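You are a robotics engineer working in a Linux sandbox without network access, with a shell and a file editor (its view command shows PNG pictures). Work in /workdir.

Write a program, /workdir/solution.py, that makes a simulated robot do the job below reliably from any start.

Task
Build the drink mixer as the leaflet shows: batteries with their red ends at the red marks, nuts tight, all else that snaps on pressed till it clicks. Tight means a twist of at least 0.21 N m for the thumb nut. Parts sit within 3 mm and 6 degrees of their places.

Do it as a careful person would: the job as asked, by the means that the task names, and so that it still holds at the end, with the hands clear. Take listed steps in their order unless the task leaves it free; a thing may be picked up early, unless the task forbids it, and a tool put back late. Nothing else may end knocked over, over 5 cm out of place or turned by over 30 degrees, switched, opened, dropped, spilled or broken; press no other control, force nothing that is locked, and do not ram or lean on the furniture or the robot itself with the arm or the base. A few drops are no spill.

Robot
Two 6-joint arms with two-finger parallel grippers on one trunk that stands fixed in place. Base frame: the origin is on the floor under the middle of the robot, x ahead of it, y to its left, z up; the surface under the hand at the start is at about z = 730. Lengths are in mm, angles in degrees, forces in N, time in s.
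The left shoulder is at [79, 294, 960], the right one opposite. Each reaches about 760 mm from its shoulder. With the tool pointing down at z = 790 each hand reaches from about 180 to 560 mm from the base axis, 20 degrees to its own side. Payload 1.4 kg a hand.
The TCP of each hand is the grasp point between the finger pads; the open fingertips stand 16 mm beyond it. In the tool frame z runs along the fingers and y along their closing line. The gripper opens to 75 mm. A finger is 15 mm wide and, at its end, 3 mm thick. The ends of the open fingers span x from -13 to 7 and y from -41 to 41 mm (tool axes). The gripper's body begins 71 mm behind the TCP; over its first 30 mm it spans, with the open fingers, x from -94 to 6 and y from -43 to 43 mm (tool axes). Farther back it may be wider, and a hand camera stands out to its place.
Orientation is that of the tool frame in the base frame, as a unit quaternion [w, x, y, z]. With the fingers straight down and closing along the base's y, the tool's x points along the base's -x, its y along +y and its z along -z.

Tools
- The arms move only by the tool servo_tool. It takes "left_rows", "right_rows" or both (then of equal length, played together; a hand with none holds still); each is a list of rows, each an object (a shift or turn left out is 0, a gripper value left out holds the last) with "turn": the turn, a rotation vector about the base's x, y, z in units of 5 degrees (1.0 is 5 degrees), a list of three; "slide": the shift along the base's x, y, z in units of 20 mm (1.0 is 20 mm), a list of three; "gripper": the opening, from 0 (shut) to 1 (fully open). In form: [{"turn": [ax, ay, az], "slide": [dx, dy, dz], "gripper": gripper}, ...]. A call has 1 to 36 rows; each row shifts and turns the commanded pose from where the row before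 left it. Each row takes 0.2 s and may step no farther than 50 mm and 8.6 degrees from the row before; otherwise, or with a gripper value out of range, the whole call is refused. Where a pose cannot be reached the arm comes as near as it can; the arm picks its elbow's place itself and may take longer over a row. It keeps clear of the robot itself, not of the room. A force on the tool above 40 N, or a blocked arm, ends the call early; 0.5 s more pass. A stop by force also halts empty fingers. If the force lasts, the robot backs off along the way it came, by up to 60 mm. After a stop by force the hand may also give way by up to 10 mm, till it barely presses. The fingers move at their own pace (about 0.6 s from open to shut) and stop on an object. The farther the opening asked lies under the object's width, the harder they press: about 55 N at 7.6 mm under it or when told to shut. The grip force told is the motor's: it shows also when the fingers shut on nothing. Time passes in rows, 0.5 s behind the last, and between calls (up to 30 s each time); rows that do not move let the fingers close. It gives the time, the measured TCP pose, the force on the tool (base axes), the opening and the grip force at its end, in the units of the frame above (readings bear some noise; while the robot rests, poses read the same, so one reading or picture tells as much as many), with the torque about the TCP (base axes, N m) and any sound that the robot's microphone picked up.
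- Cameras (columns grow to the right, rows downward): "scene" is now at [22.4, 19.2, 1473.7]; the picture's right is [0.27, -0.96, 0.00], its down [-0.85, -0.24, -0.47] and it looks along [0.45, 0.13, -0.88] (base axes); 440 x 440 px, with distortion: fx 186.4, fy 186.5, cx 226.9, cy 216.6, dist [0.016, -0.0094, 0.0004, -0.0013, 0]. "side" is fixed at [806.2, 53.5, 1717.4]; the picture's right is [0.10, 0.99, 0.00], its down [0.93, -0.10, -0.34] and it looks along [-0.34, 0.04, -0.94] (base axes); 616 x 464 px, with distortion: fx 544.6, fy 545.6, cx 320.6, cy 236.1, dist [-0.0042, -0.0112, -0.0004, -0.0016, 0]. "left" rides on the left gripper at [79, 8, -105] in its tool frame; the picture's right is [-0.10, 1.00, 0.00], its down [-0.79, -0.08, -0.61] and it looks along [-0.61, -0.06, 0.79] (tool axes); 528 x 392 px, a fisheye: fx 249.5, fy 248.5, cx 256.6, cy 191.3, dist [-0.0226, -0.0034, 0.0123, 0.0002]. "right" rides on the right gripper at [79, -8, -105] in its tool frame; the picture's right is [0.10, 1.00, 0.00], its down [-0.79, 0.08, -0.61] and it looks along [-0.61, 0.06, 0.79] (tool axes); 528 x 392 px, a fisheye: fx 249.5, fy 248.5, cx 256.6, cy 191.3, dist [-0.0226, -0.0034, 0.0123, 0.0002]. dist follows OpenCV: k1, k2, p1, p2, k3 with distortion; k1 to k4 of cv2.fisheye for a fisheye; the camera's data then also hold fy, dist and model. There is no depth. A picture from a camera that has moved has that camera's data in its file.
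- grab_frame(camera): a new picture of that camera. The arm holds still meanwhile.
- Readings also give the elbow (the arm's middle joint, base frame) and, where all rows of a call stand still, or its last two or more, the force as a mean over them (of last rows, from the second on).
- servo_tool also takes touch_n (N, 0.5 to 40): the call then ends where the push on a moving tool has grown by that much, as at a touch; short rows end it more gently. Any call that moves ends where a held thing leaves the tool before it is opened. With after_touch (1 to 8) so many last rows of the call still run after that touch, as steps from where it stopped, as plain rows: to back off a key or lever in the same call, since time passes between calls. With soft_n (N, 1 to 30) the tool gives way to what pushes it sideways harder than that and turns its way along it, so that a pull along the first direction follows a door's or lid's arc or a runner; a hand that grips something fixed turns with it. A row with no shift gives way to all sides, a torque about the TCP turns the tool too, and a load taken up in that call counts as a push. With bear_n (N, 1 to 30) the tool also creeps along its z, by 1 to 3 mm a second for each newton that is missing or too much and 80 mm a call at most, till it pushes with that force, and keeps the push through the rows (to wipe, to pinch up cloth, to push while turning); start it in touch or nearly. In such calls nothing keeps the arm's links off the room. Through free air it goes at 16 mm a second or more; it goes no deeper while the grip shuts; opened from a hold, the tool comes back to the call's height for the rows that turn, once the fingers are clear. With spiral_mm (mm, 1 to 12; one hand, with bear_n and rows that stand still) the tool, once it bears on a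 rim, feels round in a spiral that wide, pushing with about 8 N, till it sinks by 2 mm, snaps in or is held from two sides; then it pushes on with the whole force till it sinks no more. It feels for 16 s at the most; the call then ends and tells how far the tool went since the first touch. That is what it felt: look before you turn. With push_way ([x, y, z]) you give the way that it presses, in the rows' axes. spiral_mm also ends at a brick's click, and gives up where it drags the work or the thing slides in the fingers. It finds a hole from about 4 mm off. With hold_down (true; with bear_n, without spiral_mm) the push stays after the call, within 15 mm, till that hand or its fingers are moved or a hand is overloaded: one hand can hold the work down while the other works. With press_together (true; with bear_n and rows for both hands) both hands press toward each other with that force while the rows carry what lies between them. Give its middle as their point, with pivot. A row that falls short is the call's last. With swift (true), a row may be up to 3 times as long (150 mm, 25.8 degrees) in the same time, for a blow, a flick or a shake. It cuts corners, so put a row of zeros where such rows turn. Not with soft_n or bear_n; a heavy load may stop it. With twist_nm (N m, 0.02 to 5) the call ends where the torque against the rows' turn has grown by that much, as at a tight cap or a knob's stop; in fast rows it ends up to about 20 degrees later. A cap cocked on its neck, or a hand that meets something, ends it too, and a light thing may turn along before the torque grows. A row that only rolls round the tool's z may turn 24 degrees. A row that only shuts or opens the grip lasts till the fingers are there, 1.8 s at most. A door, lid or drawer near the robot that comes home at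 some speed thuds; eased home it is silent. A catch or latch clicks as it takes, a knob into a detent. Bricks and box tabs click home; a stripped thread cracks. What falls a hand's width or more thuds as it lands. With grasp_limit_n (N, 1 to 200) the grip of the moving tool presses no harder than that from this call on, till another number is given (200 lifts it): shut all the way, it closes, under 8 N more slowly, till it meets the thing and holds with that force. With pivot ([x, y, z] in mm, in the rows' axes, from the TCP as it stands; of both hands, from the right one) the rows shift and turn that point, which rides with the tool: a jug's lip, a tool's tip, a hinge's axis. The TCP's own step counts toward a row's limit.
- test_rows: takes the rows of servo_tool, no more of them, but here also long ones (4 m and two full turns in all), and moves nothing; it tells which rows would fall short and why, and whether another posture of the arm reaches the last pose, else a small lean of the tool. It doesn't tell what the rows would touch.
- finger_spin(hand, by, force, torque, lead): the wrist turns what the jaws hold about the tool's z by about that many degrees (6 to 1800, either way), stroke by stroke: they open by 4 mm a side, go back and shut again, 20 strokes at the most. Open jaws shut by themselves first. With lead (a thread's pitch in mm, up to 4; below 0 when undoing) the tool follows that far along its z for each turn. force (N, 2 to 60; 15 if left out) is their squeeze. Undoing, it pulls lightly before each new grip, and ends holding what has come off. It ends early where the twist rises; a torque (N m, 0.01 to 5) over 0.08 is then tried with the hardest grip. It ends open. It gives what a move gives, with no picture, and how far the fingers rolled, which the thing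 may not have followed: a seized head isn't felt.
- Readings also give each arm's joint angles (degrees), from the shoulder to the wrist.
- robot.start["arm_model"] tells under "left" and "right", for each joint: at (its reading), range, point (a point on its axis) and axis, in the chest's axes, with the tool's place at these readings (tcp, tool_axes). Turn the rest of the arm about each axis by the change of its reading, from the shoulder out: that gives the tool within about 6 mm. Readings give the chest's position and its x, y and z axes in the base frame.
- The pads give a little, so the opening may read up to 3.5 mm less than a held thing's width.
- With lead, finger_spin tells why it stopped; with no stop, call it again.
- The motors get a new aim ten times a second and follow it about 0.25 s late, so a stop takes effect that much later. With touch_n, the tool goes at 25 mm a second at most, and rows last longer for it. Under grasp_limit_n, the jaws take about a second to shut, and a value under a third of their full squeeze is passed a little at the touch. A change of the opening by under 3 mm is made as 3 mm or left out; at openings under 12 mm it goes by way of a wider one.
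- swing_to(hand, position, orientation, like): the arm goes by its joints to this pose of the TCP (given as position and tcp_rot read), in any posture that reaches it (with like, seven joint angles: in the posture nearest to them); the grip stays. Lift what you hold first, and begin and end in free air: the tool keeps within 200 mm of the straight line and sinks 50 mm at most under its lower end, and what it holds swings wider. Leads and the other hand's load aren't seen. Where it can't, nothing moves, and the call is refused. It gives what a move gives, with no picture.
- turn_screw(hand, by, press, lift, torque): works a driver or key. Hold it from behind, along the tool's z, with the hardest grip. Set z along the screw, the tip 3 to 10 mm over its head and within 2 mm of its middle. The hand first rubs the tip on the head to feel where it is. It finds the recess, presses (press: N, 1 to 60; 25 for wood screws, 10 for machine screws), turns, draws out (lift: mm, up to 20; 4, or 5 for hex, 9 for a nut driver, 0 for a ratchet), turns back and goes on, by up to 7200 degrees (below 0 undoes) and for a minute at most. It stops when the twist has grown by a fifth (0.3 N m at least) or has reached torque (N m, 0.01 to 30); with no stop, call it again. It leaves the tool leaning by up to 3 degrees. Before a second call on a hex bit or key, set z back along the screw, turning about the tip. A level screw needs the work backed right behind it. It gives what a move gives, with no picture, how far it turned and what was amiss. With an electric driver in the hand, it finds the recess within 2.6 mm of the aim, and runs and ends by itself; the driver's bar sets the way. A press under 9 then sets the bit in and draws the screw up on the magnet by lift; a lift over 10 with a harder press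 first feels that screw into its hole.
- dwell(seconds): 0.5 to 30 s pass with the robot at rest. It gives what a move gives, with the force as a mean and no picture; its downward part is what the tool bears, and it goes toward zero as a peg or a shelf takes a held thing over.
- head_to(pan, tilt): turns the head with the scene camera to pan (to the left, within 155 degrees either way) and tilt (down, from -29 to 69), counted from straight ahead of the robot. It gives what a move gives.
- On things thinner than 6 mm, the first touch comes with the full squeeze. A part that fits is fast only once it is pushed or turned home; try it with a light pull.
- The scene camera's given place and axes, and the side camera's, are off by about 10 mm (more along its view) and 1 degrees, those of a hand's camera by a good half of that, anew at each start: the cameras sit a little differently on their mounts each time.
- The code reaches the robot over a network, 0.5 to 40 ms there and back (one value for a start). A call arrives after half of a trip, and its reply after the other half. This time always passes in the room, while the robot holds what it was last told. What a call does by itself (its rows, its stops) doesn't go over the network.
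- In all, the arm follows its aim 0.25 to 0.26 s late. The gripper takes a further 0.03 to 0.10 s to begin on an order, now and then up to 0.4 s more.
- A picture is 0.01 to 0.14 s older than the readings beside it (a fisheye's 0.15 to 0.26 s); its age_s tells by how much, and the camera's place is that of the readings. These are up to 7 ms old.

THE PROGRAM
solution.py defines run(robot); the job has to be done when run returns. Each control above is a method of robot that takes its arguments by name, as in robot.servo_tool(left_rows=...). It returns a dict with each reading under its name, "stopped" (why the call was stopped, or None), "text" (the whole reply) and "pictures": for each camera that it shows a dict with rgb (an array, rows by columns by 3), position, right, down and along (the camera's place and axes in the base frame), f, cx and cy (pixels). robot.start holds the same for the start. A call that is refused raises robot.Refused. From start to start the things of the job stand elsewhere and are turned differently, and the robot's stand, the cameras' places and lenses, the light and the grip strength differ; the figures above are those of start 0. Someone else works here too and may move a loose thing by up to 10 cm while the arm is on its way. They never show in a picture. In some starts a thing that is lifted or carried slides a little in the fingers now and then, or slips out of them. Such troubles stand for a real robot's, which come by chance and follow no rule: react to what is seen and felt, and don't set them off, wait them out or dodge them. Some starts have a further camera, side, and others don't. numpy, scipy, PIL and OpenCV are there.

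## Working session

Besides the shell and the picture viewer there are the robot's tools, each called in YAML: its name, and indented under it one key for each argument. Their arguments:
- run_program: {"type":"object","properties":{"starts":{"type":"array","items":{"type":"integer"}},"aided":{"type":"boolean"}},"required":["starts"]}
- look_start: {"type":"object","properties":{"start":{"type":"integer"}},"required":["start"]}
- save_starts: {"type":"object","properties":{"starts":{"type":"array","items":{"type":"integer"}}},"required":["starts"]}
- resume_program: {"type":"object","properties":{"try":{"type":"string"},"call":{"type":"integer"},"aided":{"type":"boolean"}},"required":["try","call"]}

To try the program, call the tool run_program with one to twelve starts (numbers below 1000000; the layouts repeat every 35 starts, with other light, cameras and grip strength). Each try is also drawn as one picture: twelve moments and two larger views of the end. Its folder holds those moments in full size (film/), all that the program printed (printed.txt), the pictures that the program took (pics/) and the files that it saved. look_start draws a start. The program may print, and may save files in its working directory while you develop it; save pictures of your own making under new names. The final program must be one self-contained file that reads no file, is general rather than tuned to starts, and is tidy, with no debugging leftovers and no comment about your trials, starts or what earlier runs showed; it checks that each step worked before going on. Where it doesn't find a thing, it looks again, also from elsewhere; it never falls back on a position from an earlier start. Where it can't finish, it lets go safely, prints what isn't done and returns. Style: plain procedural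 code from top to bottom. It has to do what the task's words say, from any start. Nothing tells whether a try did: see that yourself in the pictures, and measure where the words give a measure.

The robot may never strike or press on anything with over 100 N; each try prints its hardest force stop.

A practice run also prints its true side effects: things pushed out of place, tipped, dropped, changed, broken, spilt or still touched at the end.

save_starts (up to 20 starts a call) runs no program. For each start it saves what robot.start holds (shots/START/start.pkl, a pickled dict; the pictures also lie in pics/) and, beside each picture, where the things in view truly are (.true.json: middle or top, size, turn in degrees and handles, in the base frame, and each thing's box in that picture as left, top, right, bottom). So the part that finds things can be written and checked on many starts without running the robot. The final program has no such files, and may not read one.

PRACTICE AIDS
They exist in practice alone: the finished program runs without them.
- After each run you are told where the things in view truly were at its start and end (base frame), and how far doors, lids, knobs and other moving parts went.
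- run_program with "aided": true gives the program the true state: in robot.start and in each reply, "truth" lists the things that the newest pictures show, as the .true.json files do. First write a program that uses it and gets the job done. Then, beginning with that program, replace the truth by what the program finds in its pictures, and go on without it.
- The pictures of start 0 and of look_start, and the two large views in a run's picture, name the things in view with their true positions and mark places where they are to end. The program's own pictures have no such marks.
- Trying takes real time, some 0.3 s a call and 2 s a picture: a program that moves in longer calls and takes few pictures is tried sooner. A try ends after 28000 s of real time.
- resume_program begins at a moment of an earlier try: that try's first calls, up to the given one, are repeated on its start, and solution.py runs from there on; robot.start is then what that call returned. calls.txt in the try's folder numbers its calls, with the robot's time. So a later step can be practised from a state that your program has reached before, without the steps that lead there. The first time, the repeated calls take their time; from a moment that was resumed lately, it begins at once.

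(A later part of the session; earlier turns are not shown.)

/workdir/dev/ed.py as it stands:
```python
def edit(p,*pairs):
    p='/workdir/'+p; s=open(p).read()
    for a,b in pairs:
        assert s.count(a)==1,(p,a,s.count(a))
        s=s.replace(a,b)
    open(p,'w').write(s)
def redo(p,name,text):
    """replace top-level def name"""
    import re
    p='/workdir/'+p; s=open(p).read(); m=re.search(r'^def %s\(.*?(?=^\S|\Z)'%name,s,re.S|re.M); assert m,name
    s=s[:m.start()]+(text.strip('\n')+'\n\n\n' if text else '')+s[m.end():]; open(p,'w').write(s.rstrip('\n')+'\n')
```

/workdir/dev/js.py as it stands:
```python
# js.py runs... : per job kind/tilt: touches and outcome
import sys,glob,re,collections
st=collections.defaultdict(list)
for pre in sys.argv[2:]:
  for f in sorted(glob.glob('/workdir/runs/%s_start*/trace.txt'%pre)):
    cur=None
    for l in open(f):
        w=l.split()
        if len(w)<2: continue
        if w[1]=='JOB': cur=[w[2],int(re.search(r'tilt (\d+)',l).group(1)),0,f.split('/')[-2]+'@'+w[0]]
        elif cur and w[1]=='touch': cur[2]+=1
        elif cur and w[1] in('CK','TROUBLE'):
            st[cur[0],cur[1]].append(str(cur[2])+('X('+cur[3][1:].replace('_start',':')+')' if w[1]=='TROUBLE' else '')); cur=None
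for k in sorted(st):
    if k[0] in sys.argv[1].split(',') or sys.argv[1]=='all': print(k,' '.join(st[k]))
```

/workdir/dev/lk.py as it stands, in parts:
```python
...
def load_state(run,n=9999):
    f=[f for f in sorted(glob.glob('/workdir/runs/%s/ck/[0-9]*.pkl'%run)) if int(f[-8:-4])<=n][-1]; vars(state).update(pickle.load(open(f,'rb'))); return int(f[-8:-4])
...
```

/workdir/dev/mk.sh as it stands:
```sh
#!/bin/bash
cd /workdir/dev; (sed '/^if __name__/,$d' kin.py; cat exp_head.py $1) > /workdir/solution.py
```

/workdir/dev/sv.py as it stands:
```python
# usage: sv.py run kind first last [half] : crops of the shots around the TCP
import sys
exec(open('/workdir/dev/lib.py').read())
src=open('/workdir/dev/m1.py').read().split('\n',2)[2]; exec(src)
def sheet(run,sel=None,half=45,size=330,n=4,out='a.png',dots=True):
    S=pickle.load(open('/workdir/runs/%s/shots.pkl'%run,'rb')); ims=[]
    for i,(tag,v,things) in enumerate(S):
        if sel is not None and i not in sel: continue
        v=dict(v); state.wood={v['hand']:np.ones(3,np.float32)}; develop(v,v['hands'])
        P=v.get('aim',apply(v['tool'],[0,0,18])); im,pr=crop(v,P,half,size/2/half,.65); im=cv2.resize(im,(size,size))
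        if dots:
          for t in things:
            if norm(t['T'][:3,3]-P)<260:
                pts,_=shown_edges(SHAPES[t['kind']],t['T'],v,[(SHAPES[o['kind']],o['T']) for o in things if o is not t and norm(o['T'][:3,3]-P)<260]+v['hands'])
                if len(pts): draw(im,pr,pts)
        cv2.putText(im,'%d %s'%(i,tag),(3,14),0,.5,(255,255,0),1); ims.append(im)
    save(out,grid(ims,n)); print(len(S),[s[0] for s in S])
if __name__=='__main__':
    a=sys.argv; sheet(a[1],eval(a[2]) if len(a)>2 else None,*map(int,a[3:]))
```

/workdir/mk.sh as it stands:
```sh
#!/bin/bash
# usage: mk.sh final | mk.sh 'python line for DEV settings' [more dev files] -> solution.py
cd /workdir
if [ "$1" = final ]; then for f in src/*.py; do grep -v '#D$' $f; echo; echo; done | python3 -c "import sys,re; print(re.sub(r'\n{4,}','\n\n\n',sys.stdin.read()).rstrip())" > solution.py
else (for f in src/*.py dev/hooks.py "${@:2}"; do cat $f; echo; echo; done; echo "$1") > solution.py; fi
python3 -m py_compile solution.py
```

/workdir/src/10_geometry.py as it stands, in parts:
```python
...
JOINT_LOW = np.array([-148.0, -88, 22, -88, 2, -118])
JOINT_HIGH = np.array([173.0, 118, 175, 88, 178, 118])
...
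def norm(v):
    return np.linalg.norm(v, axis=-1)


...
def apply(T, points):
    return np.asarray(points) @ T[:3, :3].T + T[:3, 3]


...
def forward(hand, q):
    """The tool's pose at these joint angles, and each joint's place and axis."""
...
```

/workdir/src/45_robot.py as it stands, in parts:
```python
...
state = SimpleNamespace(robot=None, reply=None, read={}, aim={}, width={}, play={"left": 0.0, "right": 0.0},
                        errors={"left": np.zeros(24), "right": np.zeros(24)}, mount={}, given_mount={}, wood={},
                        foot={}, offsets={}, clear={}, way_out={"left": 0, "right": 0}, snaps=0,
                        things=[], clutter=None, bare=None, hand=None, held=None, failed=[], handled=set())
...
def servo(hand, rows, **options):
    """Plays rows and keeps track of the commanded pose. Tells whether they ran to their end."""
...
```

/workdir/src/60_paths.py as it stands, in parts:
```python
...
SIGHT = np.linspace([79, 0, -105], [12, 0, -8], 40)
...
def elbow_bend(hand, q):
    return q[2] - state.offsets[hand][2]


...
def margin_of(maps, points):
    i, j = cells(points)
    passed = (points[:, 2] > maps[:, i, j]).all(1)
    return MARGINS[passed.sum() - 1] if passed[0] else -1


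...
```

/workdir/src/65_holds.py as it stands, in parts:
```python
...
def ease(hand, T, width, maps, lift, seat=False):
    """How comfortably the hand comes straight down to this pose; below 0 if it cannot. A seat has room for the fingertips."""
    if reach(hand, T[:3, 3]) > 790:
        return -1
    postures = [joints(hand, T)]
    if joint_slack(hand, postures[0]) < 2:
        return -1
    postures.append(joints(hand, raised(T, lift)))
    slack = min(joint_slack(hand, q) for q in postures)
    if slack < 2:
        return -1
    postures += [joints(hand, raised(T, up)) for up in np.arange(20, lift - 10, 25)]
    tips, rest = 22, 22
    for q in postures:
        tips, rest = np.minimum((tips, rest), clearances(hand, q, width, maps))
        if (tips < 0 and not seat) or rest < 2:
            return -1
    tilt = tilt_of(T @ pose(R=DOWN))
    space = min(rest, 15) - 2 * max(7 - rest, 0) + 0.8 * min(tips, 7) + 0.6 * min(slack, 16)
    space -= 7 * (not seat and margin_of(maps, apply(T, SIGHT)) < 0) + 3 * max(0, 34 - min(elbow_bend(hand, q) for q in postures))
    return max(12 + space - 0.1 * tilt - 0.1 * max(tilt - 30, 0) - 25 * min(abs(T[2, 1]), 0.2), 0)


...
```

View /workdir/v/a.png

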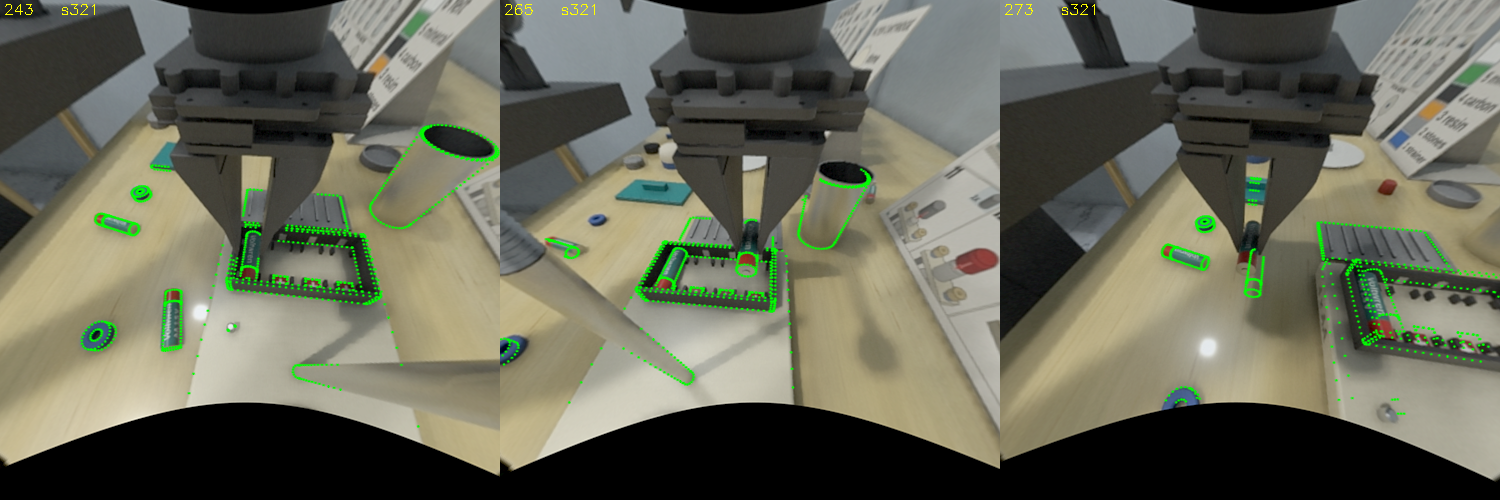

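```bash
cd /workdir && cat > /tmp/r.py <<'E'
exec(open('/workdir/dev/lk.py').read().split("if __name__")[0])
load_state('045_start321',260)
for e in (0,5,10,15,20,24,27,30,33,36,40,45,50,55,60):
    T,pl,ax=forward('right',np.array([0,60,e,60,90,0.]))
    print(e,'%.1f'%norm(pl[3]-pl[1]))
print(JOINT_LOW,JOINT_HIGH,state.offsets)
E
python3 /tmp/r.py; python3 - <<'E'
import re,glob
import numpy as np
# elbow histogram and |force| along, at rest-ish calls
rows=[]
for f in glob.glob('/workdir/runs/04[0-5]_*/servo.txt'):
    for l in open(f):
        m=re.findall(r'\[([^\]]*)\]',l)
        if len(m)>=5: rows.append([float(m[3].split()[3]),np.linalg.norm(np.array(m[4].split(),float)[:2])])
r=np.array(rows)
for a in list(range(16,44,2))+[44,50,60,80]:
    b=a+(2 if a<44 else 6); s=r[(r[:,0]>=a)&(r[:,0]<b)]
    if len(s): print(a,len(s),'F med %.1f max %.1f'%(np.median(s[:,1]),s[:,1].max()))
E
```

```text
0 512.5
5 514.7
10 516.0
15 516.2
20 515.5
24 514.2
27 512.8
30 511.1
33 509.0
36 506.6
40 502.8
45 497.2
50 490.7
55 483.2
60 474.8
[-148.  -88.   22.  -88.    2. -118.] [173. 118. 175.  88. 178. 118.] {'left': array([ 0.87,  0.77,  0.05,  1.47, -0.3 ,  1.21]), 'right': array([-1.15,  1.09,  0.55,  4.47,  0.01,  1.27])}
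16 1 F med 1.5 max 1.5
18 3 F med 1.7 max 1.9
20 2 F med 1.0 max 1.0
22 7 F med 1.1 max 5.1
24 8 F med 1.8 max 6.2
26 18 F med 2.0 max 27.0
28 22 F med 4.6 max 14.5
30 53 F med 2.1 max 11.1
32 63 F med 2.8 max 11.8
34 69 F med 2.7 max 11.4
36 172 F med 2.3 max 12.8
38 321 F med 2.5 max 11.2
40 431 F med 2.4 max 12.6
42 611 F med 2.3 max 11.9
44 3560 F med 2.1 max 13.6
50 9724 F med 2.0 max 13.5
60 8777 F med 1.7 max 12.4
80 4640 F med 1.2 max 10.0
```

```bash
cd /workdir && cat > /tmp/e1.py <<'E'
exec(open('dev/ed.py').read())
edit('src/65_holds.py',
('''    space -= 7 * (not seat and margin_of(maps, apply(T, SIGHT)) < 0) + 3 * max(0, 34 - min(elbow_bend(hand, q) for q in postures))
''','''    bend = min(elbow_bend(hand, q) for q in postures)
    space -= 3 * max(0, 34 - bend) + (max(0, 42 - bend) if seat else 7 * (margin_of(maps, apply(T, SIGHT)) < 0))
'''))
E
python3 /tmp/e1.py; grep -h -B7 "TROUBLE" runs/045_start{317,319,323,325}/trace.txt | cut -c1-150; python3 dev/js.py all 045 | tail -16
```

```text
1132 JOB nut [ 560.6 -190.8] [-4.  0.] ('right', 7) tilt 28 30 120 merit 50
1137   fit nut [-0.   1.7  0.2] [-0.  0.  0.] m 0.53 c 0.81 v 1
1140   fit nut [-0.3 -0.2  0.4] [-0.  0.  0.] m 0.48 c 0.81 v 2
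1148   fit nut [-0.5 -0.5  0.7] [-0.   0.1  0. ] m 0.49 c 0.81 v 3
1150   shut nut [-0.7 -0.1 -0.1] [ 0.  -0.3  0.1] w 25.8
1151   in hand [ 0.2 -0.4  0. ] [ 0.1  0.5 -0. ] m 0.56
1152    ! stopped in row 6 (right hand): the held thing left the tool; the commanded pose is now the measured one
1152 TROUBLE the nut slipped out of the fingers @ fit_nuts fit_next pick back_out follow steer servo
--
152   in hand [0.  0.2 0.2] [-0.  -0.1 -0.1] m 0.52 0.52 0.33 0.30
156   in hand [0.  0.  0.1] [-0.  -0.1 -0.1] m 0.58 0.34 0.22 0.18
170   fit battery [-0.3  1.9  0.2] [0.1 0.1 1.2] m 0.48 c 0.54 v 1
170 CK 557s cpu 115s
170 MOVE bridge [ 523.6 -155.2] to [ 335. -315.] ('right', 44) tilt 0 ease 42
175   fit bridge [1.1 0.7 0.8] [-0. -0. -0.] m 0.73 c 0.94 v 1
182   fit bridge [-0.   0.   0.1] [-0. -0. -0.] m 0.07 c 0.05 v 2
182 TROUBLE the bridge is not where it was @ place_base move_away relocate pick grasp refit
--
54 BASE [502.8  89.8] -101 strain 54 cost 54 False
54 CK 391s cpu 78s
54 JOB battery [417.9 312.5] [-86. -42.] ('left', 15) tilt 0 0 0 merit 44
59   fit battery [ 1.6 -1.2  0.3] [-0.2 -0.   1.2] m 0.53 c 0.91 v 1
63   fit battery [0.1 0.2 0.2] [-0.1 -0.   0.4] m 0.51 c 1.02 v 2
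70   fit battery [0.1 0.2 0.2] [ 0.1 -0.  -0.1] m 0.51 c 0.88 v 3
71   shut battery [-0.3 -0.7 -0.5] [ 0.3 -0.1  0.1] w 21.1
72 TROUBLE the fingers missed the battery @ fit_next pick grasp
--
565   SITS knob [ 0.2 -0.1  0. ] [-0. -0.  0.] m 0.42 0.42 c 0.97
565 CK 840s cpu 136s
565 JOB cover [388.4 426.4] [-86.   0.] ('left', 5) tilt 10 180 0 merit 57
569   fit cover [3.1 2.2 0.8] [0.  0.  0.6] m 0.16 c 0.41 v 1
573   fit cover [-2.   0.2  0.5] [-0.   0.  -0.4] m 0.18 c 0.34 v 2
576   fit cover [-0.3  0.2  0.2] [0. 0. 0.] m 0.18 c 0.40 v 3
577   shut cover [ 0.1  0.5 -0.2] [-0.1 -0.2 -0. ] w 0.0
578 TROUBLE the fingers missed the cover @ fit_next pick grasp
--
258    ! heard: snap
258   press 13 [462.7 134.3 772.1] [1.4, -1.0, 10.9]
263   base [0.8 1.1 0.5] [-0.1 -0.   0.1] m 0.49
263   SITS battery [ 0.7 -0.   0.3] [-0.  -0.3 -1.2] m 0.45 0.44 c 0.53
263 CK 604s cpu 108s
263 JOB battery [477.9 400.7] [-86.  42.] ('left', 17) tilt 22 0 0 merit 34
269   fit battery [-6.1 -4.   0.3] [-0. -0. -5.] m 0.14 c 0.00 v 1
269 TROUBLE the battery is not where it was @ fit_next pick grasp refit
('nut', 35) 2
('nut', 42) 3
('ring', 0) 3 1
('ring', 10) 1 1 1
('ring', 20) 2 1 1 1 1 1 1
('ring', 28) 1
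('ring', 42) 3 1 1
('sleeve', 20) 1 1
('sleeve', 28) 1 1 1 1 1 1 2 1 2
('sleeve', 35) 1 1
('sleeve', 42) 1 1 1
('whisk', 20) 2
('whisk', 28) 2
('whisk', 35) 2 2 3
('whisk', 42) 2 2
('whisk', 52) 2
```

```bash
cd /workdir && ./mk.sh "DEV.most=4"
```

```text
(no output)
```

run_program:
  starts: [361,356,315,316,322,324,327,328,329]

```text
start 361: the program ran to its end; ended at 2203 s after 1552 calls; force stops 0; side effects: none; picture: runs/046_start361/film.png
truly, at the start (base frame, mm): mixer base middle [520.0, 15.0, 815.0], turned -85.0 degrees; drip dish middle [653.0, 334.0, 736.0], turned 0.0 degrees; steel beaker middle [576.0, 209.0, 775.0], turned -120.0 degrees; motor bridge middle [310.0, -168.0, 736.0], turned -91.0 degrees; post sleeve middle [425.0, -297.0, 795.0], turned -90.0 degrees; buffer ring middle [516.0, -166.0, 734.0], turned 99.0 degrees; post sleeve middle [475.0, -297.0, 795.0], turned -90.0 degrees; buffer ring middle [402.0, -155.0, 734.0], turned 34.0 degrees; whisk middle [636.0, -329.0, 786.0], turned -143.0 degrees; mixer battery middle [295.0, 115.0, 737.0], turned 123.0 degrees; mixer battery middle [269.0, 186.0, 737.0], turned -3.0 degrees; mixer battery middle [293.0, -53.0, 737.0], turned 16.0 degrees; mixer battery middle [578.0, 302.0, 737.0], turned -118.0 degrees; thumb nut middle [400.0, -102.0, 737.0], turned 157.0 degrees; thumb nut middle [404.0, -204.0, 737.0], turned -144.0 degrees; battery cover middle [403.0, 303.0, 740.0], turned -80.0 degrees
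truly, at the end (base frame, mm): mixer base middle [467.0, 39.0, 815.0], turned -84.0 degrees; drip dish middle [471.0, -11.0, 760.0], turned -17.0 degrees; steel beaker middle [473.0, -11.0, 804.0], turned -175.0 degrees; motor bridge middle [472.0, -10.0, 874.0], turned 95.0 degrees; post sleeve middle [477.0, -64.0, 811.0], turned -156.0 degrees; buffer ring middle [466.0, 43.0, 884.0], turned 87.0 degrees; post sleeve middle [467.0, 43.0, 811.0], turned -85.0 degrees; buffer ring middle [478.0, -64.0, 884.0], turned 35.0 degrees; whisk middle [472.0, -10.0, 836.0], turned -79.0 degrees; mixer battery middle [500.0, 129.0, 761.0], turned -84.0 degrees; mixer battery middle [472.0, 126.0, 761.0], turned -84.0 degrees; mixer battery middle [416.0, 120.0, 761.0], turned -85.0 degrees; mixer battery middle [444.0, 123.0, 761.0], turned -85.0 degrees; thumb nut middle [478.0, -65.0, 896.0], turned -58.0 degrees; thumb nut middle [467.0, 43.0, 896.0], turned -150.0 degrees; battery cover middle [458.0, 124.0, 778.0], turned -84.0 degrees
The mixer is built.

start 356: the program ran to its end; ended at 3606 s after 2605 calls; force stops 0; side effects: none; picture: runs/046_start356/film.png
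truly, at the start (base frame, mm): mixer base middle [555.0, -115.0, 815.0], turned -92.0 degrees; drip dish middle [621.0, 187.0, 736.0], turned -90.0 degrees; steel beaker middle [607.0, 75.0, 775.0], turned -32.0 degrees; motor bridge middle [477.0, -303.0, 736.0], turned 3.0 degrees; post sleeve middle [475.0, -447.0, 795.0], turned -90.0 degrees; buffer ring middle [442.0, -19.0, 734.0], turned 125.0 degrees; post sleeve middle [525.0, -447.0, 795.0], turned -90.0 degrees; buffer ring middle [428.0, -115.0, 734.0], turned 149.0 degrees; whisk middle [300.0, -211.0, 786.0], turned -71.0 degrees; mixer battery middle [272.0, 16.0, 737.0], turned 167.0 degrees; mixer battery middle [373.0, -81.0, 737.0], turned 106.0 degrees; mixer battery middle [709.0, 181.0, 737.0], turned -113.0 degrees; mixer battery middle [430.0, -208.0, 737.0], turned -104.0 degrees; thumb nut middle [284.0, -398.0, 737.0], turned 81.0 degrees; thumb nut middle [491.0, -364.0, 737.0], turned -97.0 degrees; battery cover middle [329.0, 161.0, 740.0], turned -94.0 degrees
truly, at the end (base frame, mm): mixer base middle [417.0, -116.0, 815.0], turned -91.0 degrees; drip dish middle [417.0, -166.0, 760.0], turned -89.0 degrees; steel beaker middle [417.0, -166.0, 804.0], turned -67.0 degrees; motor bridge middle [417.0, -167.0, 874.0], turned 89.0 degrees; post sleeve middle [417.0, -113.0, 811.0], turned 28.0 degrees; buffer ring middle [418.0, -113.0, 884.0], turned 167.0 degrees; post sleeve middle [416.0, -221.0, 811.0], turned -18.0 degrees; buffer ring middle [416.0, -220.0, 884.0], turned 29.0 degrees; whisk middle [417.0, -167.0, 836.0], turned -42.0 degrees; mixer battery middle [432.0, -31.0, 761.0], turned -91.0 degrees; mixer battery middle [376.0, -30.0, 761.0], turned -90.0 degrees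; mixer battery middle [404.0, -30.0, 761.0], turned -91.0 degrees; mixer battery middle [460.0, -31.0, 761.0], turned -90.0 degrees; thumb nut middle [415.0, -220.0, 896.0], turned 160.0 degrees; thumb nut middle [417.0, -112.0, 896.0], turned -32.0 degrees; battery cover middle [418.0, -30.0, 778.0], turned -91.0 degrees
Trouble: the battery is not where it was
Trouble: the battery is not where it was
Trouble: the beaker does not go in
Trouble: the beaker is not where it was
The mixer is built.

start 315: the program ran to its end; ended at 3259 s after 2240 calls; force stops 1, the hardest at 40 N; side effects: none; picture: runs/046_start315/film.png
truly, at the start (base frame, mm): mixer base middle [625.0, 100.0, 815.0], turned 92.0 degrees; drip dish middle [648.0, 399.0, 736.0], turned 178.0 degrees; steel beaker middle [649.0, 299.0, 775.0], turned -89.0 degrees; motor bridge middle [746.0, -124.0, 736.0], turned 83.0 degrees; post sleeve middle [525.0, -197.0, 795.0], turned -90.0 degrees; buffer ring middle [423.0, 442.0, 734.0], turned 5.0 degrees; post sleeve middle [575.0, -197.0, 795.0], turned -90.0 degrees; buffer ring middle [518.0, 232.0, 734.0], turned -134.0 degrees; whisk middle [494.0, 23.0, 786.0], turned 77.0 degrees; mixer battery middle [332.0, 343.0, 737.0], turned 65.0 degrees; mixer battery middle [537.0, 368.0, 737.0], turned -14.0 degrees; mixer battery middle [433.0, 182.0, 737.0], turned 76.0 degrees; mixer battery middle [405.0, 291.0, 737.0], turned 164.0 degrees; thumb nut middle [365.0, -61.0, 737.0], turned 114.0 degrees; thumb nut middle [393.0, -122.0, 737.0], turned 105.0 degrees; battery cover middle [530.0, 413.0, 740.0], turned -90.0 degrees
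truly, at the end (base frame, mm): mixer base middle [448.0, -15.0, 815.0], turned 67.0 degrees; drip dish middle [468.0, 30.0, 760.0], turned 171.0 degrees; steel beaker middle [467.0, 31.0, 804.0], turned -50.0 degrees; motor bridge middle [467.0, 31.0, 874.0], turned -113.0 degrees; post sleeve middle [446.0, -18.0, 811.0], turned -20.0 degrees; buffer ring middle [447.0, -19.0, 884.0], turned 165.0 degrees; post sleeve middle [488.0, 81.0, 811.0], turned -125.0 degrees; buffer ring middle [488.0, 81.0, 884.0], turned 54.0 degrees; whisk middle [468.0, 31.0, 836.0], turned 176.0 degrees; mixer battery middle [427.0, -100.0, 762.0], turned 68.0 degrees; mixer battery middle [453.0, -111.0, 761.0], turned 67.0 degrees; mixer battery middle [401.0, -89.0, 761.0], turned 68.0 degrees; mixer battery middle [376.0, -78.0, 762.0], turned 67.0 degrees; thumb nut middle [446.0, -19.0, 896.0], turned 11.0 degrees; thumb nut middle [488.0, 81.0, 896.0], turned 14.0 degrees; battery cover middle [414.0, -95.0, 778.0], turned -112.0 degrees
Trouble: the nut slipped out of the fingers
Trouble: the hand is held back
The mixer is built.

start 316: the program ran to its end; ended at 2663 s after 1934 calls; force stops 0; side effects: none; picture: runs/046_start316/film.png
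truly, at the start (base frame, mm): mixer base middle [507.0, -32.0, 815.0], turned -91.0 degrees; drip dish middle [596.0, 276.0, 736.0], turned -105.0 degrees; steel beaker middle [584.0, 176.0, 775.0], turned -86.0 degrees; motor bridge middle [345.0, -202.0, 736.0], turned 89.0 degrees; post sleeve middle [425.0, -347.0, 795.0], turned -90.0 degrees; buffer ring middle [515.0, -216.0, 734.0], turned -10.0 degrees; post sleeve middle [475.0, -347.0, 795.0], turned -90.0 degrees; buffer ring middle [379.0, -102.0, 734.0], turned 131.0 degrees; whisk middle [571.0, -279.0, 786.0], turned 15.0 degrees; mixer battery middle [328.0, 243.0, 737.0], turned 154.0 degrees; mixer battery middle [424.0, 251.0, 737.0], turned 178.0 degrees; mixer battery middle [367.0, 311.0, 737.0], turned -175.0 degrees; mixer battery middle [294.0, 167.0, 737.0], turned 106.0 degrees; thumb nut middle [225.0, -261.0, 737.0], turned 112.0 degrees; thumb nut middle [456.0, -287.0, 737.0], turned -65.0 degrees; battery cover middle [287.0, 37.0, 740.0], turned 27.0 degrees
truly, at the end (base frame, mm): mixer base middle [463.0, -46.0, 815.0], turned -75.0 degrees; drip dish middle [475.0, -93.0, 760.0], turned -121.0 degrees; steel beaker middle [474.0, -94.0, 804.0], turned -87.0 degrees; motor bridge middle [475.0, -94.0, 874.0], turned 104.0 degrees; post sleeve middle [462.0, -41.0, 811.0], turned -61.0 degrees; buffer ring middle [462.0, -41.0, 884.0], turned 102.0 degrees; post sleeve middle [539.0, -192.0, 753.0], turned 77.0 degrees; buffer ring middle [489.0, -146.0, 884.0], turned -30.0 degrees; whisk middle [475.0, -94.0, 836.0], turned 12.0 degrees; mixer battery middle [455.0, 41.0, 761.0], turned -75.0 degrees; mixer battery middle [428.0, 34.0, 762.0], turned -75.0 degrees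; mixer battery middle [482.0, 48.0, 761.0], turned -75.0 degrees; mixer battery middle [400.0, 27.0, 762.0], turned -75.0 degrees; thumb nut middle [462.0, -42.0, 896.0], turned 84.0 degrees; thumb nut middle [490.0, -146.0, 896.0], turned -128.0 degrees; battery cover middle [441.0, 37.0, 778.0], turned 105.0 degrees
Trouble: the hand is held back
The mixer is built.

start 322: the program ran to its end; ended at 2675 s after 1855 calls; force stops 1, the hardest at 40 N; side effects: none; picture: runs/046_start322/film.png
truly, at the start (base frame, mm): mixer base middle [485.0, 46.0, 815.0], turned 88.0 degrees; drip dish middle [539.0, 397.0, 736.0], turned -102.0 degrees; steel beaker middle [653.0, 425.0, 775.0], turned 27.0 degrees; motor bridge middle [299.0, -29.0, 736.0], turned -160.0 degrees; post sleeve middle [425.0, -197.0, 795.0], turned -90.0 degrees; buffer ring middle [370.0, 156.0, 734.0], turned -78.0 degrees; post sleeve middle [475.0, -197.0, 795.0], turned -90.0 degrees; buffer ring middle [601.0, 154.0, 734.0], turned 79.0 degrees; whisk middle [472.0, -147.0, 786.0], turned 83.0 degrees; mixer battery middle [517.0, 215.0, 737.0], turned 21.0 degrees; mixer battery middle [351.0, 211.0, 737.0], turned -85.0 degrees; mixer battery middle [557.0, 305.0, 737.0], turned -152.0 degrees; mixer battery middle [285.0, 186.0, 737.0], turned 23.0 degrees; thumb nut middle [284.0, -206.0, 737.0], turned 65.0 degrees; thumb nut middle [414.0, -150.0, 737.0], turned -138.0 degrees; battery cover middle [417.0, 435.0, 740.0], turned 99.0 degrees
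truly, at the end (base frame, mm): mixer base middle [431.0, 17.0, 815.0], turned 61.0 degrees; drip dish middle [454.0, 61.0, 760.0], turned -118.0 degrees; steel beaker middle [454.0, 61.0, 804.0], turned -106.0 degrees; motor bridge middle [455.0, 60.0, 874.0], turned -119.0 degrees; post sleeve middle [430.0, 13.0, 811.0], turned -44.0 degrees; buffer ring middle [430.0, 13.0, 884.0], turned -63.0 degrees; post sleeve middle [482.0, 108.0, 811.0], turned -44.0 degrees; buffer ring middle [481.0, 108.0, 884.0], turned 35.0 degrees; whisk middle [456.0, 60.0, 836.0], turned 162.0 degrees; mixer battery middle [378.0, -52.0, 761.0], turned 61.0 degrees; mixer battery middle [353.0, -39.0, 761.0], turned 62.0 degrees; mixer battery middle [427.0, -79.0, 761.0], turned 61.0 degrees; mixer battery middle [402.0, -66.0, 762.0], turned 61.0 degrees; thumb nut middle [430.0, 13.0, 896.0], turned 16.0 degrees; thumb nut middle [481.0, 108.0, 896.0], turned 50.0 degrees; battery cover middle [390.0, -59.0, 778.0], turned 62.0 degrees
Trouble: the beaker is not where it was
The mixer is built.

start 324: the program ran to its end; ended at 2445 s after 1734 calls; force stops 0; side effects: none; picture: runs/046_start324/film.png
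truly, at the start (base frame, mm): mixer base middle [480.0, -105.0, 815.0], turned -82.0 degrees; drip dish middle [547.0, 230.0, 736.0], turned -89.0 degrees; steel beaker middle [689.0, 214.0, 775.0], turned 160.0 degrees; motor bridge middle [241.0, -262.0, 736.0], turned -3.0 degrees; post sleeve middle [425.0, -397.0, 795.0], turned -90.0 degrees; buffer ring middle [310.0, -68.0, 734.0], turned 99.0 degrees; post sleeve middle [475.0, -397.0, 795.0], turned -90.0 degrees; buffer ring middle [708.0, -340.0, 734.0], turned 150.0 degrees; whisk middle [628.0, -387.0, 786.0], turned 36.0 degrees; mixer battery middle [429.0, 36.0, 737.0], turned -151.0 degrees; mixer battery middle [262.0, -10.0, 737.0], turned 127.0 degrees; mixer battery middle [348.0, 119.0, 737.0], turned 83.0 degrees; mixer battery middle [575.0, 91.0, 737.0], turned -9.0 degrees; thumb nut middle [348.0, -356.0, 737.0], turned -34.0 degrees; thumb nut middle [511.0, -279.0, 737.0], turned -5.0 degrees; battery cover middle [314.0, 226.0, 740.0], turned 87.0 degrees
truly, at the end (base frame, mm): mixer base middle [480.0, -105.0, 815.0], turned -82.0 degrees; drip dish middle [488.0, -155.0, 760.0], turned 174.0 degrees; steel beaker middle [487.0, -155.0, 804.0], turned 169.0 degrees; motor bridge middle [487.0, -155.0, 874.0], turned -82.0 degrees; post sleeve middle [495.0, -208.0, 811.0], turned -68.0 degrees; buffer ring middle [495.0, -208.0, 884.0], turned 76.0 degrees; post sleeve middle [479.0, -102.0, 811.0], turned 53.0 degrees; buffer ring middle [480.0, -101.0, 884.0], turned -170.0 degrees; whisk middle [488.0, -155.0, 836.0], turned 105.0 degrees; mixer battery middle [509.0, -14.0, 762.0], turned -82.0 degrees; mixer battery middle [426.0, -26.0, 761.0], turned -82.0 degrees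; mixer battery middle [453.0, -22.0, 761.0], turned -83.0 degrees; mixer battery middle [481.0, -18.0, 761.0], turned -83.0 degrees; thumb nut middle [495.0, -208.0, 896.0], turned 58.0 degrees; thumb nut middle [479.0, -101.0, 896.0], turned -96.0 degrees; battery cover middle [467.0, -20.0, 778.0], turned -82.0 degrees
Trouble: the hand is held back
The mixer is built.

start 327: the program ran to its end; ended at 2499 s after 1737 calls; force stops 0; side effects: none; picture: runs/046_start327/film.png
truly, at the start (base frame, mm): mixer base middle [501.0, 24.0, 815.0], turned -91.0 degrees; drip dish middle [553.0, 336.0, 736.0], turned 3.0 degrees; steel beaker middle [550.0, 208.0, 775.0], turned 86.0 degrees; motor bridge middle [254.0, -52.0, 736.0], turned 91.0 degrees; post sleeve middle [425.0, -297.0, 795.0], turned -90.0 degrees; buffer ring middle [340.0, 160.0, 734.0], turned -64.0 degrees; post sleeve middle [475.0, -297.0, 795.0], turned -90.0 degrees; buffer ring middle [383.0, -175.0, 734.0], turned 179.0 degrees; whisk middle [671.0, -278.0, 786.0], turned 53.0 degrees; mixer battery middle [386.0, 238.0, 741.0], turned 96.0 degrees; mixer battery middle [242.0, 189.0, 737.0], turned 79.0 degrees; mixer battery middle [659.0, 313.0, 737.0], turned 120.0 degrees; mixer battery middle [347.0, 87.0, 737.0], turned 175.0 degrees; thumb nut middle [289.0, -219.0, 737.0], turned -117.0 degrees; thumb nut middle [342.0, -197.0, 737.0], turned 82.0 degrees; battery cover middle [438.0, 341.0, 740.0], turned -77.0 degrees
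truly, at the end (base frame, mm): mixer base middle [465.0, -21.0, 815.0], turned -89.0 degrees; drip dish middle [465.0, -72.0, 760.0], turned -21.0 degrees; steel beaker middle [466.0, -73.0, 804.0], turned 117.0 degrees; motor bridge middle [466.0, -70.0, 874.0], turned -89.0 degrees; post sleeve middle [466.0, -125.0, 811.0], turned -178.0 degrees; buffer ring middle [466.0, -125.0, 884.0], turned 41.0 degrees; post sleeve middle [465.0, -18.0, 811.0], turned -32.0 degrees; buffer ring middle [466.0, -17.0, 884.0], turned 118.0 degrees; whisk middle [465.0, -70.0, 836.0], turned 128.0 degrees; mixer battery middle [450.0, 65.0, 761.0], turned -89.0 degrees; mixer battery middle [478.0, 65.0, 761.0], turned -89.0 degrees; mixer battery middle [506.0, 65.0, 761.0], turned -89.0 degrees; mixer battery middle [422.0, 64.0, 761.0], turned -89.0 degrees; thumb nut middle [467.0, -125.0, 896.0], turned -179.0 degrees; thumb nut middle [465.0, -17.0, 896.0], turned -31.0 degrees; battery cover middle [464.0, 65.0, 778.0], turned 91.0 degrees
Trouble: the fingers missed the battery
Trouble: the bridge slipped out of the fingers
The mixer is built.

start 328: the program ran to its end; ended at 2728 s after 1930 calls; force stops 0; side effects: none; picture: runs/046_start328/film.png
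truly, at the start (base frame, mm): mixer base middle [583.0, 20.0, 815.0], turned -91.0 degrees; drip dish middle [603.0, 319.0, 736.0], turned 31.0 degrees; steel beaker middle [701.0, 233.0, 775.0], turned 171.0 degrees; motor bridge middle [492.0, -152.0, 736.0], turned 1.0 degrees; post sleeve middle [525.0, -297.0, 795.0], turned -90.0 degrees; buffer ring middle [718.0, 27.0, 734.0], turned -131.0 degrees; post sleeve middle [575.0, -297.0, 795.0], turned -90.0 degrees; buffer ring middle [358.0, -12.0, 734.0], turned -12.0 degrees; whisk middle [460.0, -64.0, 786.0], turned -171.0 degrees; mixer battery middle [419.0, 15.0, 737.0], turned -20.0 degrees; mixer battery middle [779.0, 267.0, 737.0], turned 129.0 degrees; mixer battery middle [374.0, 202.0, 737.0], turned 147.0 degrees; mixer battery middle [499.0, 356.0, 737.0], turned -167.0 degrees; thumb nut middle [333.0, -156.0, 737.0], turned -104.0 degrees; thumb nut middle [527.0, -218.0, 737.0], turned 66.0 degrees; battery cover middle [413.0, 106.0, 740.0], turned 86.0 degrees
truly, at the end (base frame, mm): mixer base middle [465.0, 19.0, 815.0], turned -90.0 degrees; drip dish middle [465.0, -30.0, 760.0], turned 77.0 degrees; steel beaker middle [465.0, -29.0, 804.0], turned 23.0 degrees; motor bridge middle [466.0, -31.0, 874.0], turned 90.0 degrees; post sleeve middle [466.0, -85.0, 811.0], turned -105.0 degrees; buffer ring middle [466.0, 23.0, 884.0], turned -89.0 degrees; post sleeve middle [466.0, 24.0, 811.0], turned -89.0 degrees; buffer ring middle [466.0, -85.0, 884.0], turned 2.0 degrees; whisk middle [466.0, -31.0, 836.0], turned -127.0 degrees; mixer battery middle [479.0, 106.0, 761.0], turned -90.0 degrees; mixer battery middle [423.0, 105.0, 762.0], turned -90.0 degrees; mixer battery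 middle [507.0, 106.0, 762.0], turned -90.0 degrees; mixer battery middle [451.0, 105.0, 761.0], turned -90.0 degrees; thumb nut middle [466.0, -85.0, 896.0], turned 53.0 degrees; thumb nut middle [465.0, 23.0, 896.0], turned 102.0 degrees; battery cover middle [465.0, 105.0, 778.0], turned 90.0 degrees
Trouble: the battery is not where it was
The mixer is built.

start 329: the program ran to its end; ended at 2437 s after 1727 calls; force stops 0; side effects: none; picture: runs/046_start329/film.png
truly, at the start (base frame, mm): mixer base middle [531.0, -69.0, 815.0], turned -92.0 degrees; drip dish middle [650.0, 227.0, 736.0], turned -142.0 degrees; steel beaker middle [560.0, 122.0, 775.0], turned -78.0 degrees; motor bridge middle [263.0, -424.0, 736.0], turned -90.0 degrees; post sleeve middle [425.0, -397.0, 795.0], turned -90.0 degrees; buffer ring middle [249.0, 185.0, 734.0], turned -160.0 degrees; post sleeve middle [475.0, -397.0, 795.0], turned -90.0 degrees; buffer ring middle [366.0, -10.0, 734.0], turned -149.0 degrees; whisk middle [402.0, -198.0, 786.0], turned 165.0 degrees; mixer battery middle [287.0, 3.0, 737.0], turned -126.0 degrees; mixer battery middle [272.0, 121.0, 737.0], turned 60.0 degrees; mixer battery middle [357.0, 50.0, 737.0], turned 32.0 degrees; mixer battery middle [561.0, 208.0, 737.0], turned -123.0 degrees; thumb nut middle [393.0, -343.0, 737.0], turned 17.0 degrees; thumb nut middle [493.0, -333.0, 737.0], turned -89.0 degrees; battery cover middle [422.0, 213.0, 740.0], turned -81.0 degrees
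truly, at the end (base frame, mm): mixer base middle [477.0, -84.0, 815.0], turned -69.0 degrees; drip dish middle [494.0, -131.0, 760.0], turned -148.0 degrees; steel beaker middle [495.0, -131.0, 804.0], turned 19.0 degrees; motor bridge middle [495.0, -131.0, 874.0], turned 110.0 degrees; post sleeve middle [476.0, -80.0, 811.0], turned 36.0 degrees; buffer ring middle [514.0, -181.0, 884.0], turned 130.0 degrees; post sleeve middle [514.0, -181.0, 811.0], turned -113.0 degrees; buffer ring middle [476.0, -80.0, 884.0], turned -114.0 degrees; whisk middle [495.0, -131.0, 836.0], turned 156.0 degrees; mixer battery middle [407.0, -19.0, 761.0], turned -69.0 degrees; mixer battery middle [460.0, 1.0, 761.0], turned -70.0 degrees; mixer battery middle [433.0, -9.0, 761.0], turned -69.0 degrees; mixer battery middle [486.0, 11.0, 761.0], turned -70.0 degrees; thumb nut middle [476.0, -80.0, 896.0], turned 47.0 degrees; thumb nut middle [514.0, -181.0, 896.0], turned 15.0 degrees; battery cover middle [447.0, -4.0, 778.0], turned -69.0 degrees
The mixer is built.
```

```bash
cd /workdir && awk '/JOB sleeve/{p=1} /JOB ring/{p=0} p' runs/046_start316/trace.txt | cut -c1-140 | head -110
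```

```text
715 JOB sleeve [ 427.6 -351.3] [-4.  0.] ('right', 19) tilt 35 45 150 merit 43
721   fit sleeve [-0.9  0.8 -0.1] [ 0.1  0.1 -0. ] m 0.65 c 0.89 v 1
725   fit sleeve [-0.1 -0.2  0.7] [ 0.2 -0.  -0.1] m 0.59 c 0.80 v 2
731   fit sleeve [-0.1 -0.3  0.6] [ 0.1 -0.  -0. ] m 0.59 c 0.80 v 3
735   shut sleeve [-0.6 -0.2 -0.5] [ 0.2 -0.  -0.2] w 16.7
736   in hand [ 0.7 -1.5  0.1] [-0.6 -0.2 -0. ] m 0.57
738   in hand [-0.   0.   0.1] [-0.  0.  0.] m 0.64 0.58 0.40 0.39
741   in hand [0.1 0.1 0. ] [ 0.1 -0.   0. ] m 0.66 0.59 0.39 0.39
741   base [-2.5  1.3 -0. ] [0.1 0.1 0.6] m 0.61
746   in hand [-0.  0.  0.] [-0.  0.  0.] m 0.61 0.56 0.43 0.39
746   base [-0.2  0.7 -0.1] [-0.4  0.2  0. ] m 0.56
755   touch (0, 0) 1.9 [ -0.3   0.8 148. ] [0.8 0.  0.2] F[-1.2 -0.3  3. ]
767   touch (-2.3, 0) -6.9 [  3.1  -1.1 139.1] [ 0.3 -0.1 -0.1] F[ 1.4  0.9 -0.3]
796   down 2.1 [3.  0.4 2.1] [-0.  -0.   0.4] F[-0.5 -2.3  4.9]
800   base [0.2 1.6 0.3] [ 0.1  0.1 -0.1] m 0.61
800   SITS sleeve [0.  0.  0.4] [ 0.2  0.1 -0. ] m 0.54 c 0.75
800 CK 896s cpu 138s
800 JOB sleeve [ 477.1 -351.5] [104.   0.] ('right', 5) tilt 35 45 150 merit 43
806   fit sleeve [-0.1  0.7 -0.3] [ 0.2  0.1 -0. ] m 0.67 c 0.90 v 1
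809   fit sleeve [-0.   0.2  0.3] [ 0.2 -0.  -0.1] m 0.59 c 0.78 v 2
817   fit sleeve [-0.2 -0.6  0.7] [ 0.  -0.1 -0.1] m 0.68 c 0.81 v 3
819   shut sleeve [ 1.1 -0.5 -0.5] [-0.1  0.1  0.4] w 16.7
820   in hand [-0.4 -1.3 -0.2] [-0.7  0.3  0. ] m 0.70
822   in hand [ 0.3  0.  -0.1] [-0.  -0.2  0. ] m 0.72 0.49 0.35 0.34
825   in hand [-0.2  0.1  0. ] [-0.   0.2 -0. ] m 0.69 0.46 0.38 0.37
825   base [ 0.1 -1.2 -0.7] [ 0.4 -0.2 -0.2] m 0.54
829   in hand [-1.8 -0.  -0.1] [0.  1.4 0. ] m 0.67 0.40 0.33 0.35
829   base [ 0.   1.8 -0.6] [-0.2 -0.1  0.3] m 0.52
838   touch (0, 0) 2.8 [ -1.1  -0.  148.8] [ 0.4  0.1 -0. ] F[-1.  -0.5  1.8]
848   touch (-2.3, 0) 3.1 [  1.3  -1.6 149.1] [ 0.5  0.2 -0. ] F[-0.6 -0.1  2.8]
857   touch (2.3, 0) 2.9 [ -4.1   1.7 149. ] [0.8 0.2 0. ] F[-0.8  0.1  3.6]
870   touch (-1.2, 2) 3.0 [  0.4  -1.3 149. ] [ 0.7 -0.  -0. ] F[ 0.  -1.1  2.9]
882   touch (-1.2, -2) 3.0 [  1.4   0.1 149. ] [ 0.   0.2 -0.1] F[-3.5 -1.2  2.2]
893   touch (1.2, 2) 3.0 [ -4.   -0.8 149.1] [ 0.8  0.2 -0. ] F[1.7 0.1 3.9]
902   touch (1.2, -2) 2.9 [ -0.9   2.4 148.9] [ 0.5  0.3 -0. ] F[-1.9 -0.3  2.1]
913   touch (0, 0) 3.1 [ -0.8   0.  149.1] [0.5 0.  0. ] F[-5.  -1.2 -0.4]
923   touch (-4.5, 0) 2.8 [  4.2  -2.4 148.8] [ 0.6 -0.1 -0.3] F[ 0.5 -0.4  5.3]
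937   touch (4.5, 0) -9.0 [ -5.5   1.9 137.1] [0.1 0.1 0.2] F[0.2 0.  0.1]
954   down 6.7 [-6.7  3.7  6.8] [-0.   0.1  0. ] F[-0.9  0.   3.1]
955   pushed [-5.2  2.6  5.6] [-0.  -0.3 -0.1] F[-0.7  0.9  6.8]
965   base [ 0.8 -2.6  1.6] [ 0.1  0.1 -0.5] m 0.51
965   SITS sleeve [-2.7  0.2  0. ] [-0.6  0.2  0. ] m 0.27 c 0.51
965 CK 1025s cpu 144s
965 CK 1027s cpu 145s
971   base [ 1.6 -2.7 -0.5] [-0.6 -0.2  0.3] m 0.38
971   SITS beaker [-2.6 -0.6  0.4] [-0.5 -0.2 -0. ] m 0.37 0.35 c 0.20
971   centre [-0.9  2.6  0. ]
993   base [-0.5  0.8  0.5] [ 0.3  0.2 -0.1] m 0.39
993   SITS beaker [-0.4 -0.6  0.7] [-0.3 -0.1  0. ] m 0.40 0.33 c 0.24
993   centre [-0.5  0.4  0. ]
994   base [-0.1  0.1  0.2] [ 0.1  0.  -0. ] m 0.41
994   SITS beaker [-0.6 -0.5  0.5] [-0.2  0.  -0. ] m 0.41 0.41 c 0.24
994 CK 1048s cpu 148s
994 CK 1048s cpu 148s
994 JOB bridge [ 348.7 -204.6] [50.  0.] ('right', 2) tilt 20 180 0 merit 50
998   fit bridge [ 1.8 -0.9  0.4] [ 0.  -0.   0.1] m 0.73 c 0.76 v 1
1003   fit bridge [ 0.1 -0.1  0.1] [ 0.1 -0.  -0. ] m 0.76 c 0.82 v 2
1009   fit bridge [ 0.1  0.  -0. ] [0. 0. 0.] m 0.71 c 0.82 v 3
1010   shut bridge [-0.4 -1.4  0.1] [0.  0.1 0. ] w 43.2
1011   in hand [-0.8  0.4  0.5] [ 0.1 -0.7  1.3] m 0.62
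1014   in hand [-0.1 -0.1  0.7] [-0.  -0.2 -0.1] m 0.62 0.59 0.38 0.37
1018   in hand [-0.1  0.  -0.8] [-0.   0.9  0.1] m 0.62 0.61 0.40 0.36
1018   base [ 0.3 -0.9 -1. ] [-0.1 -0.   0.1] m 0.60
1025   in hand [ 0.  -0.1  0. ] [-0.  -0.2 -0.1] m 0.64 0.63 0.41 0.39
1025   base [ 0.4 -0.7 -0.5] [-0.1 -0.   0. ] m 0.66
1036   touch (0, 0) -9.7 [-0.2  1.3 22.2] [ 0.   0.2 -0.3] F[-1.  -0.8 -0.8]
1041   down 6.4 [-0.3  2.   6.3] [0.1 0.2 0.1] F[2.  1.3 1.6]
1042   pushed [1.1 2.1 4.1] [ 0.2 -0.3  0. ] F[-0.9  0.6  8.2]
1054   base [-0.1 -0.5 -0.3] [-0.6 -0.1 -0.1] m 0.57
1054   SITS bridge [ 0.5  0.  -0.4] [0.  0.3 0.1] m 0.36 c 0.30
1054 CK 1096s cpu 152s
```

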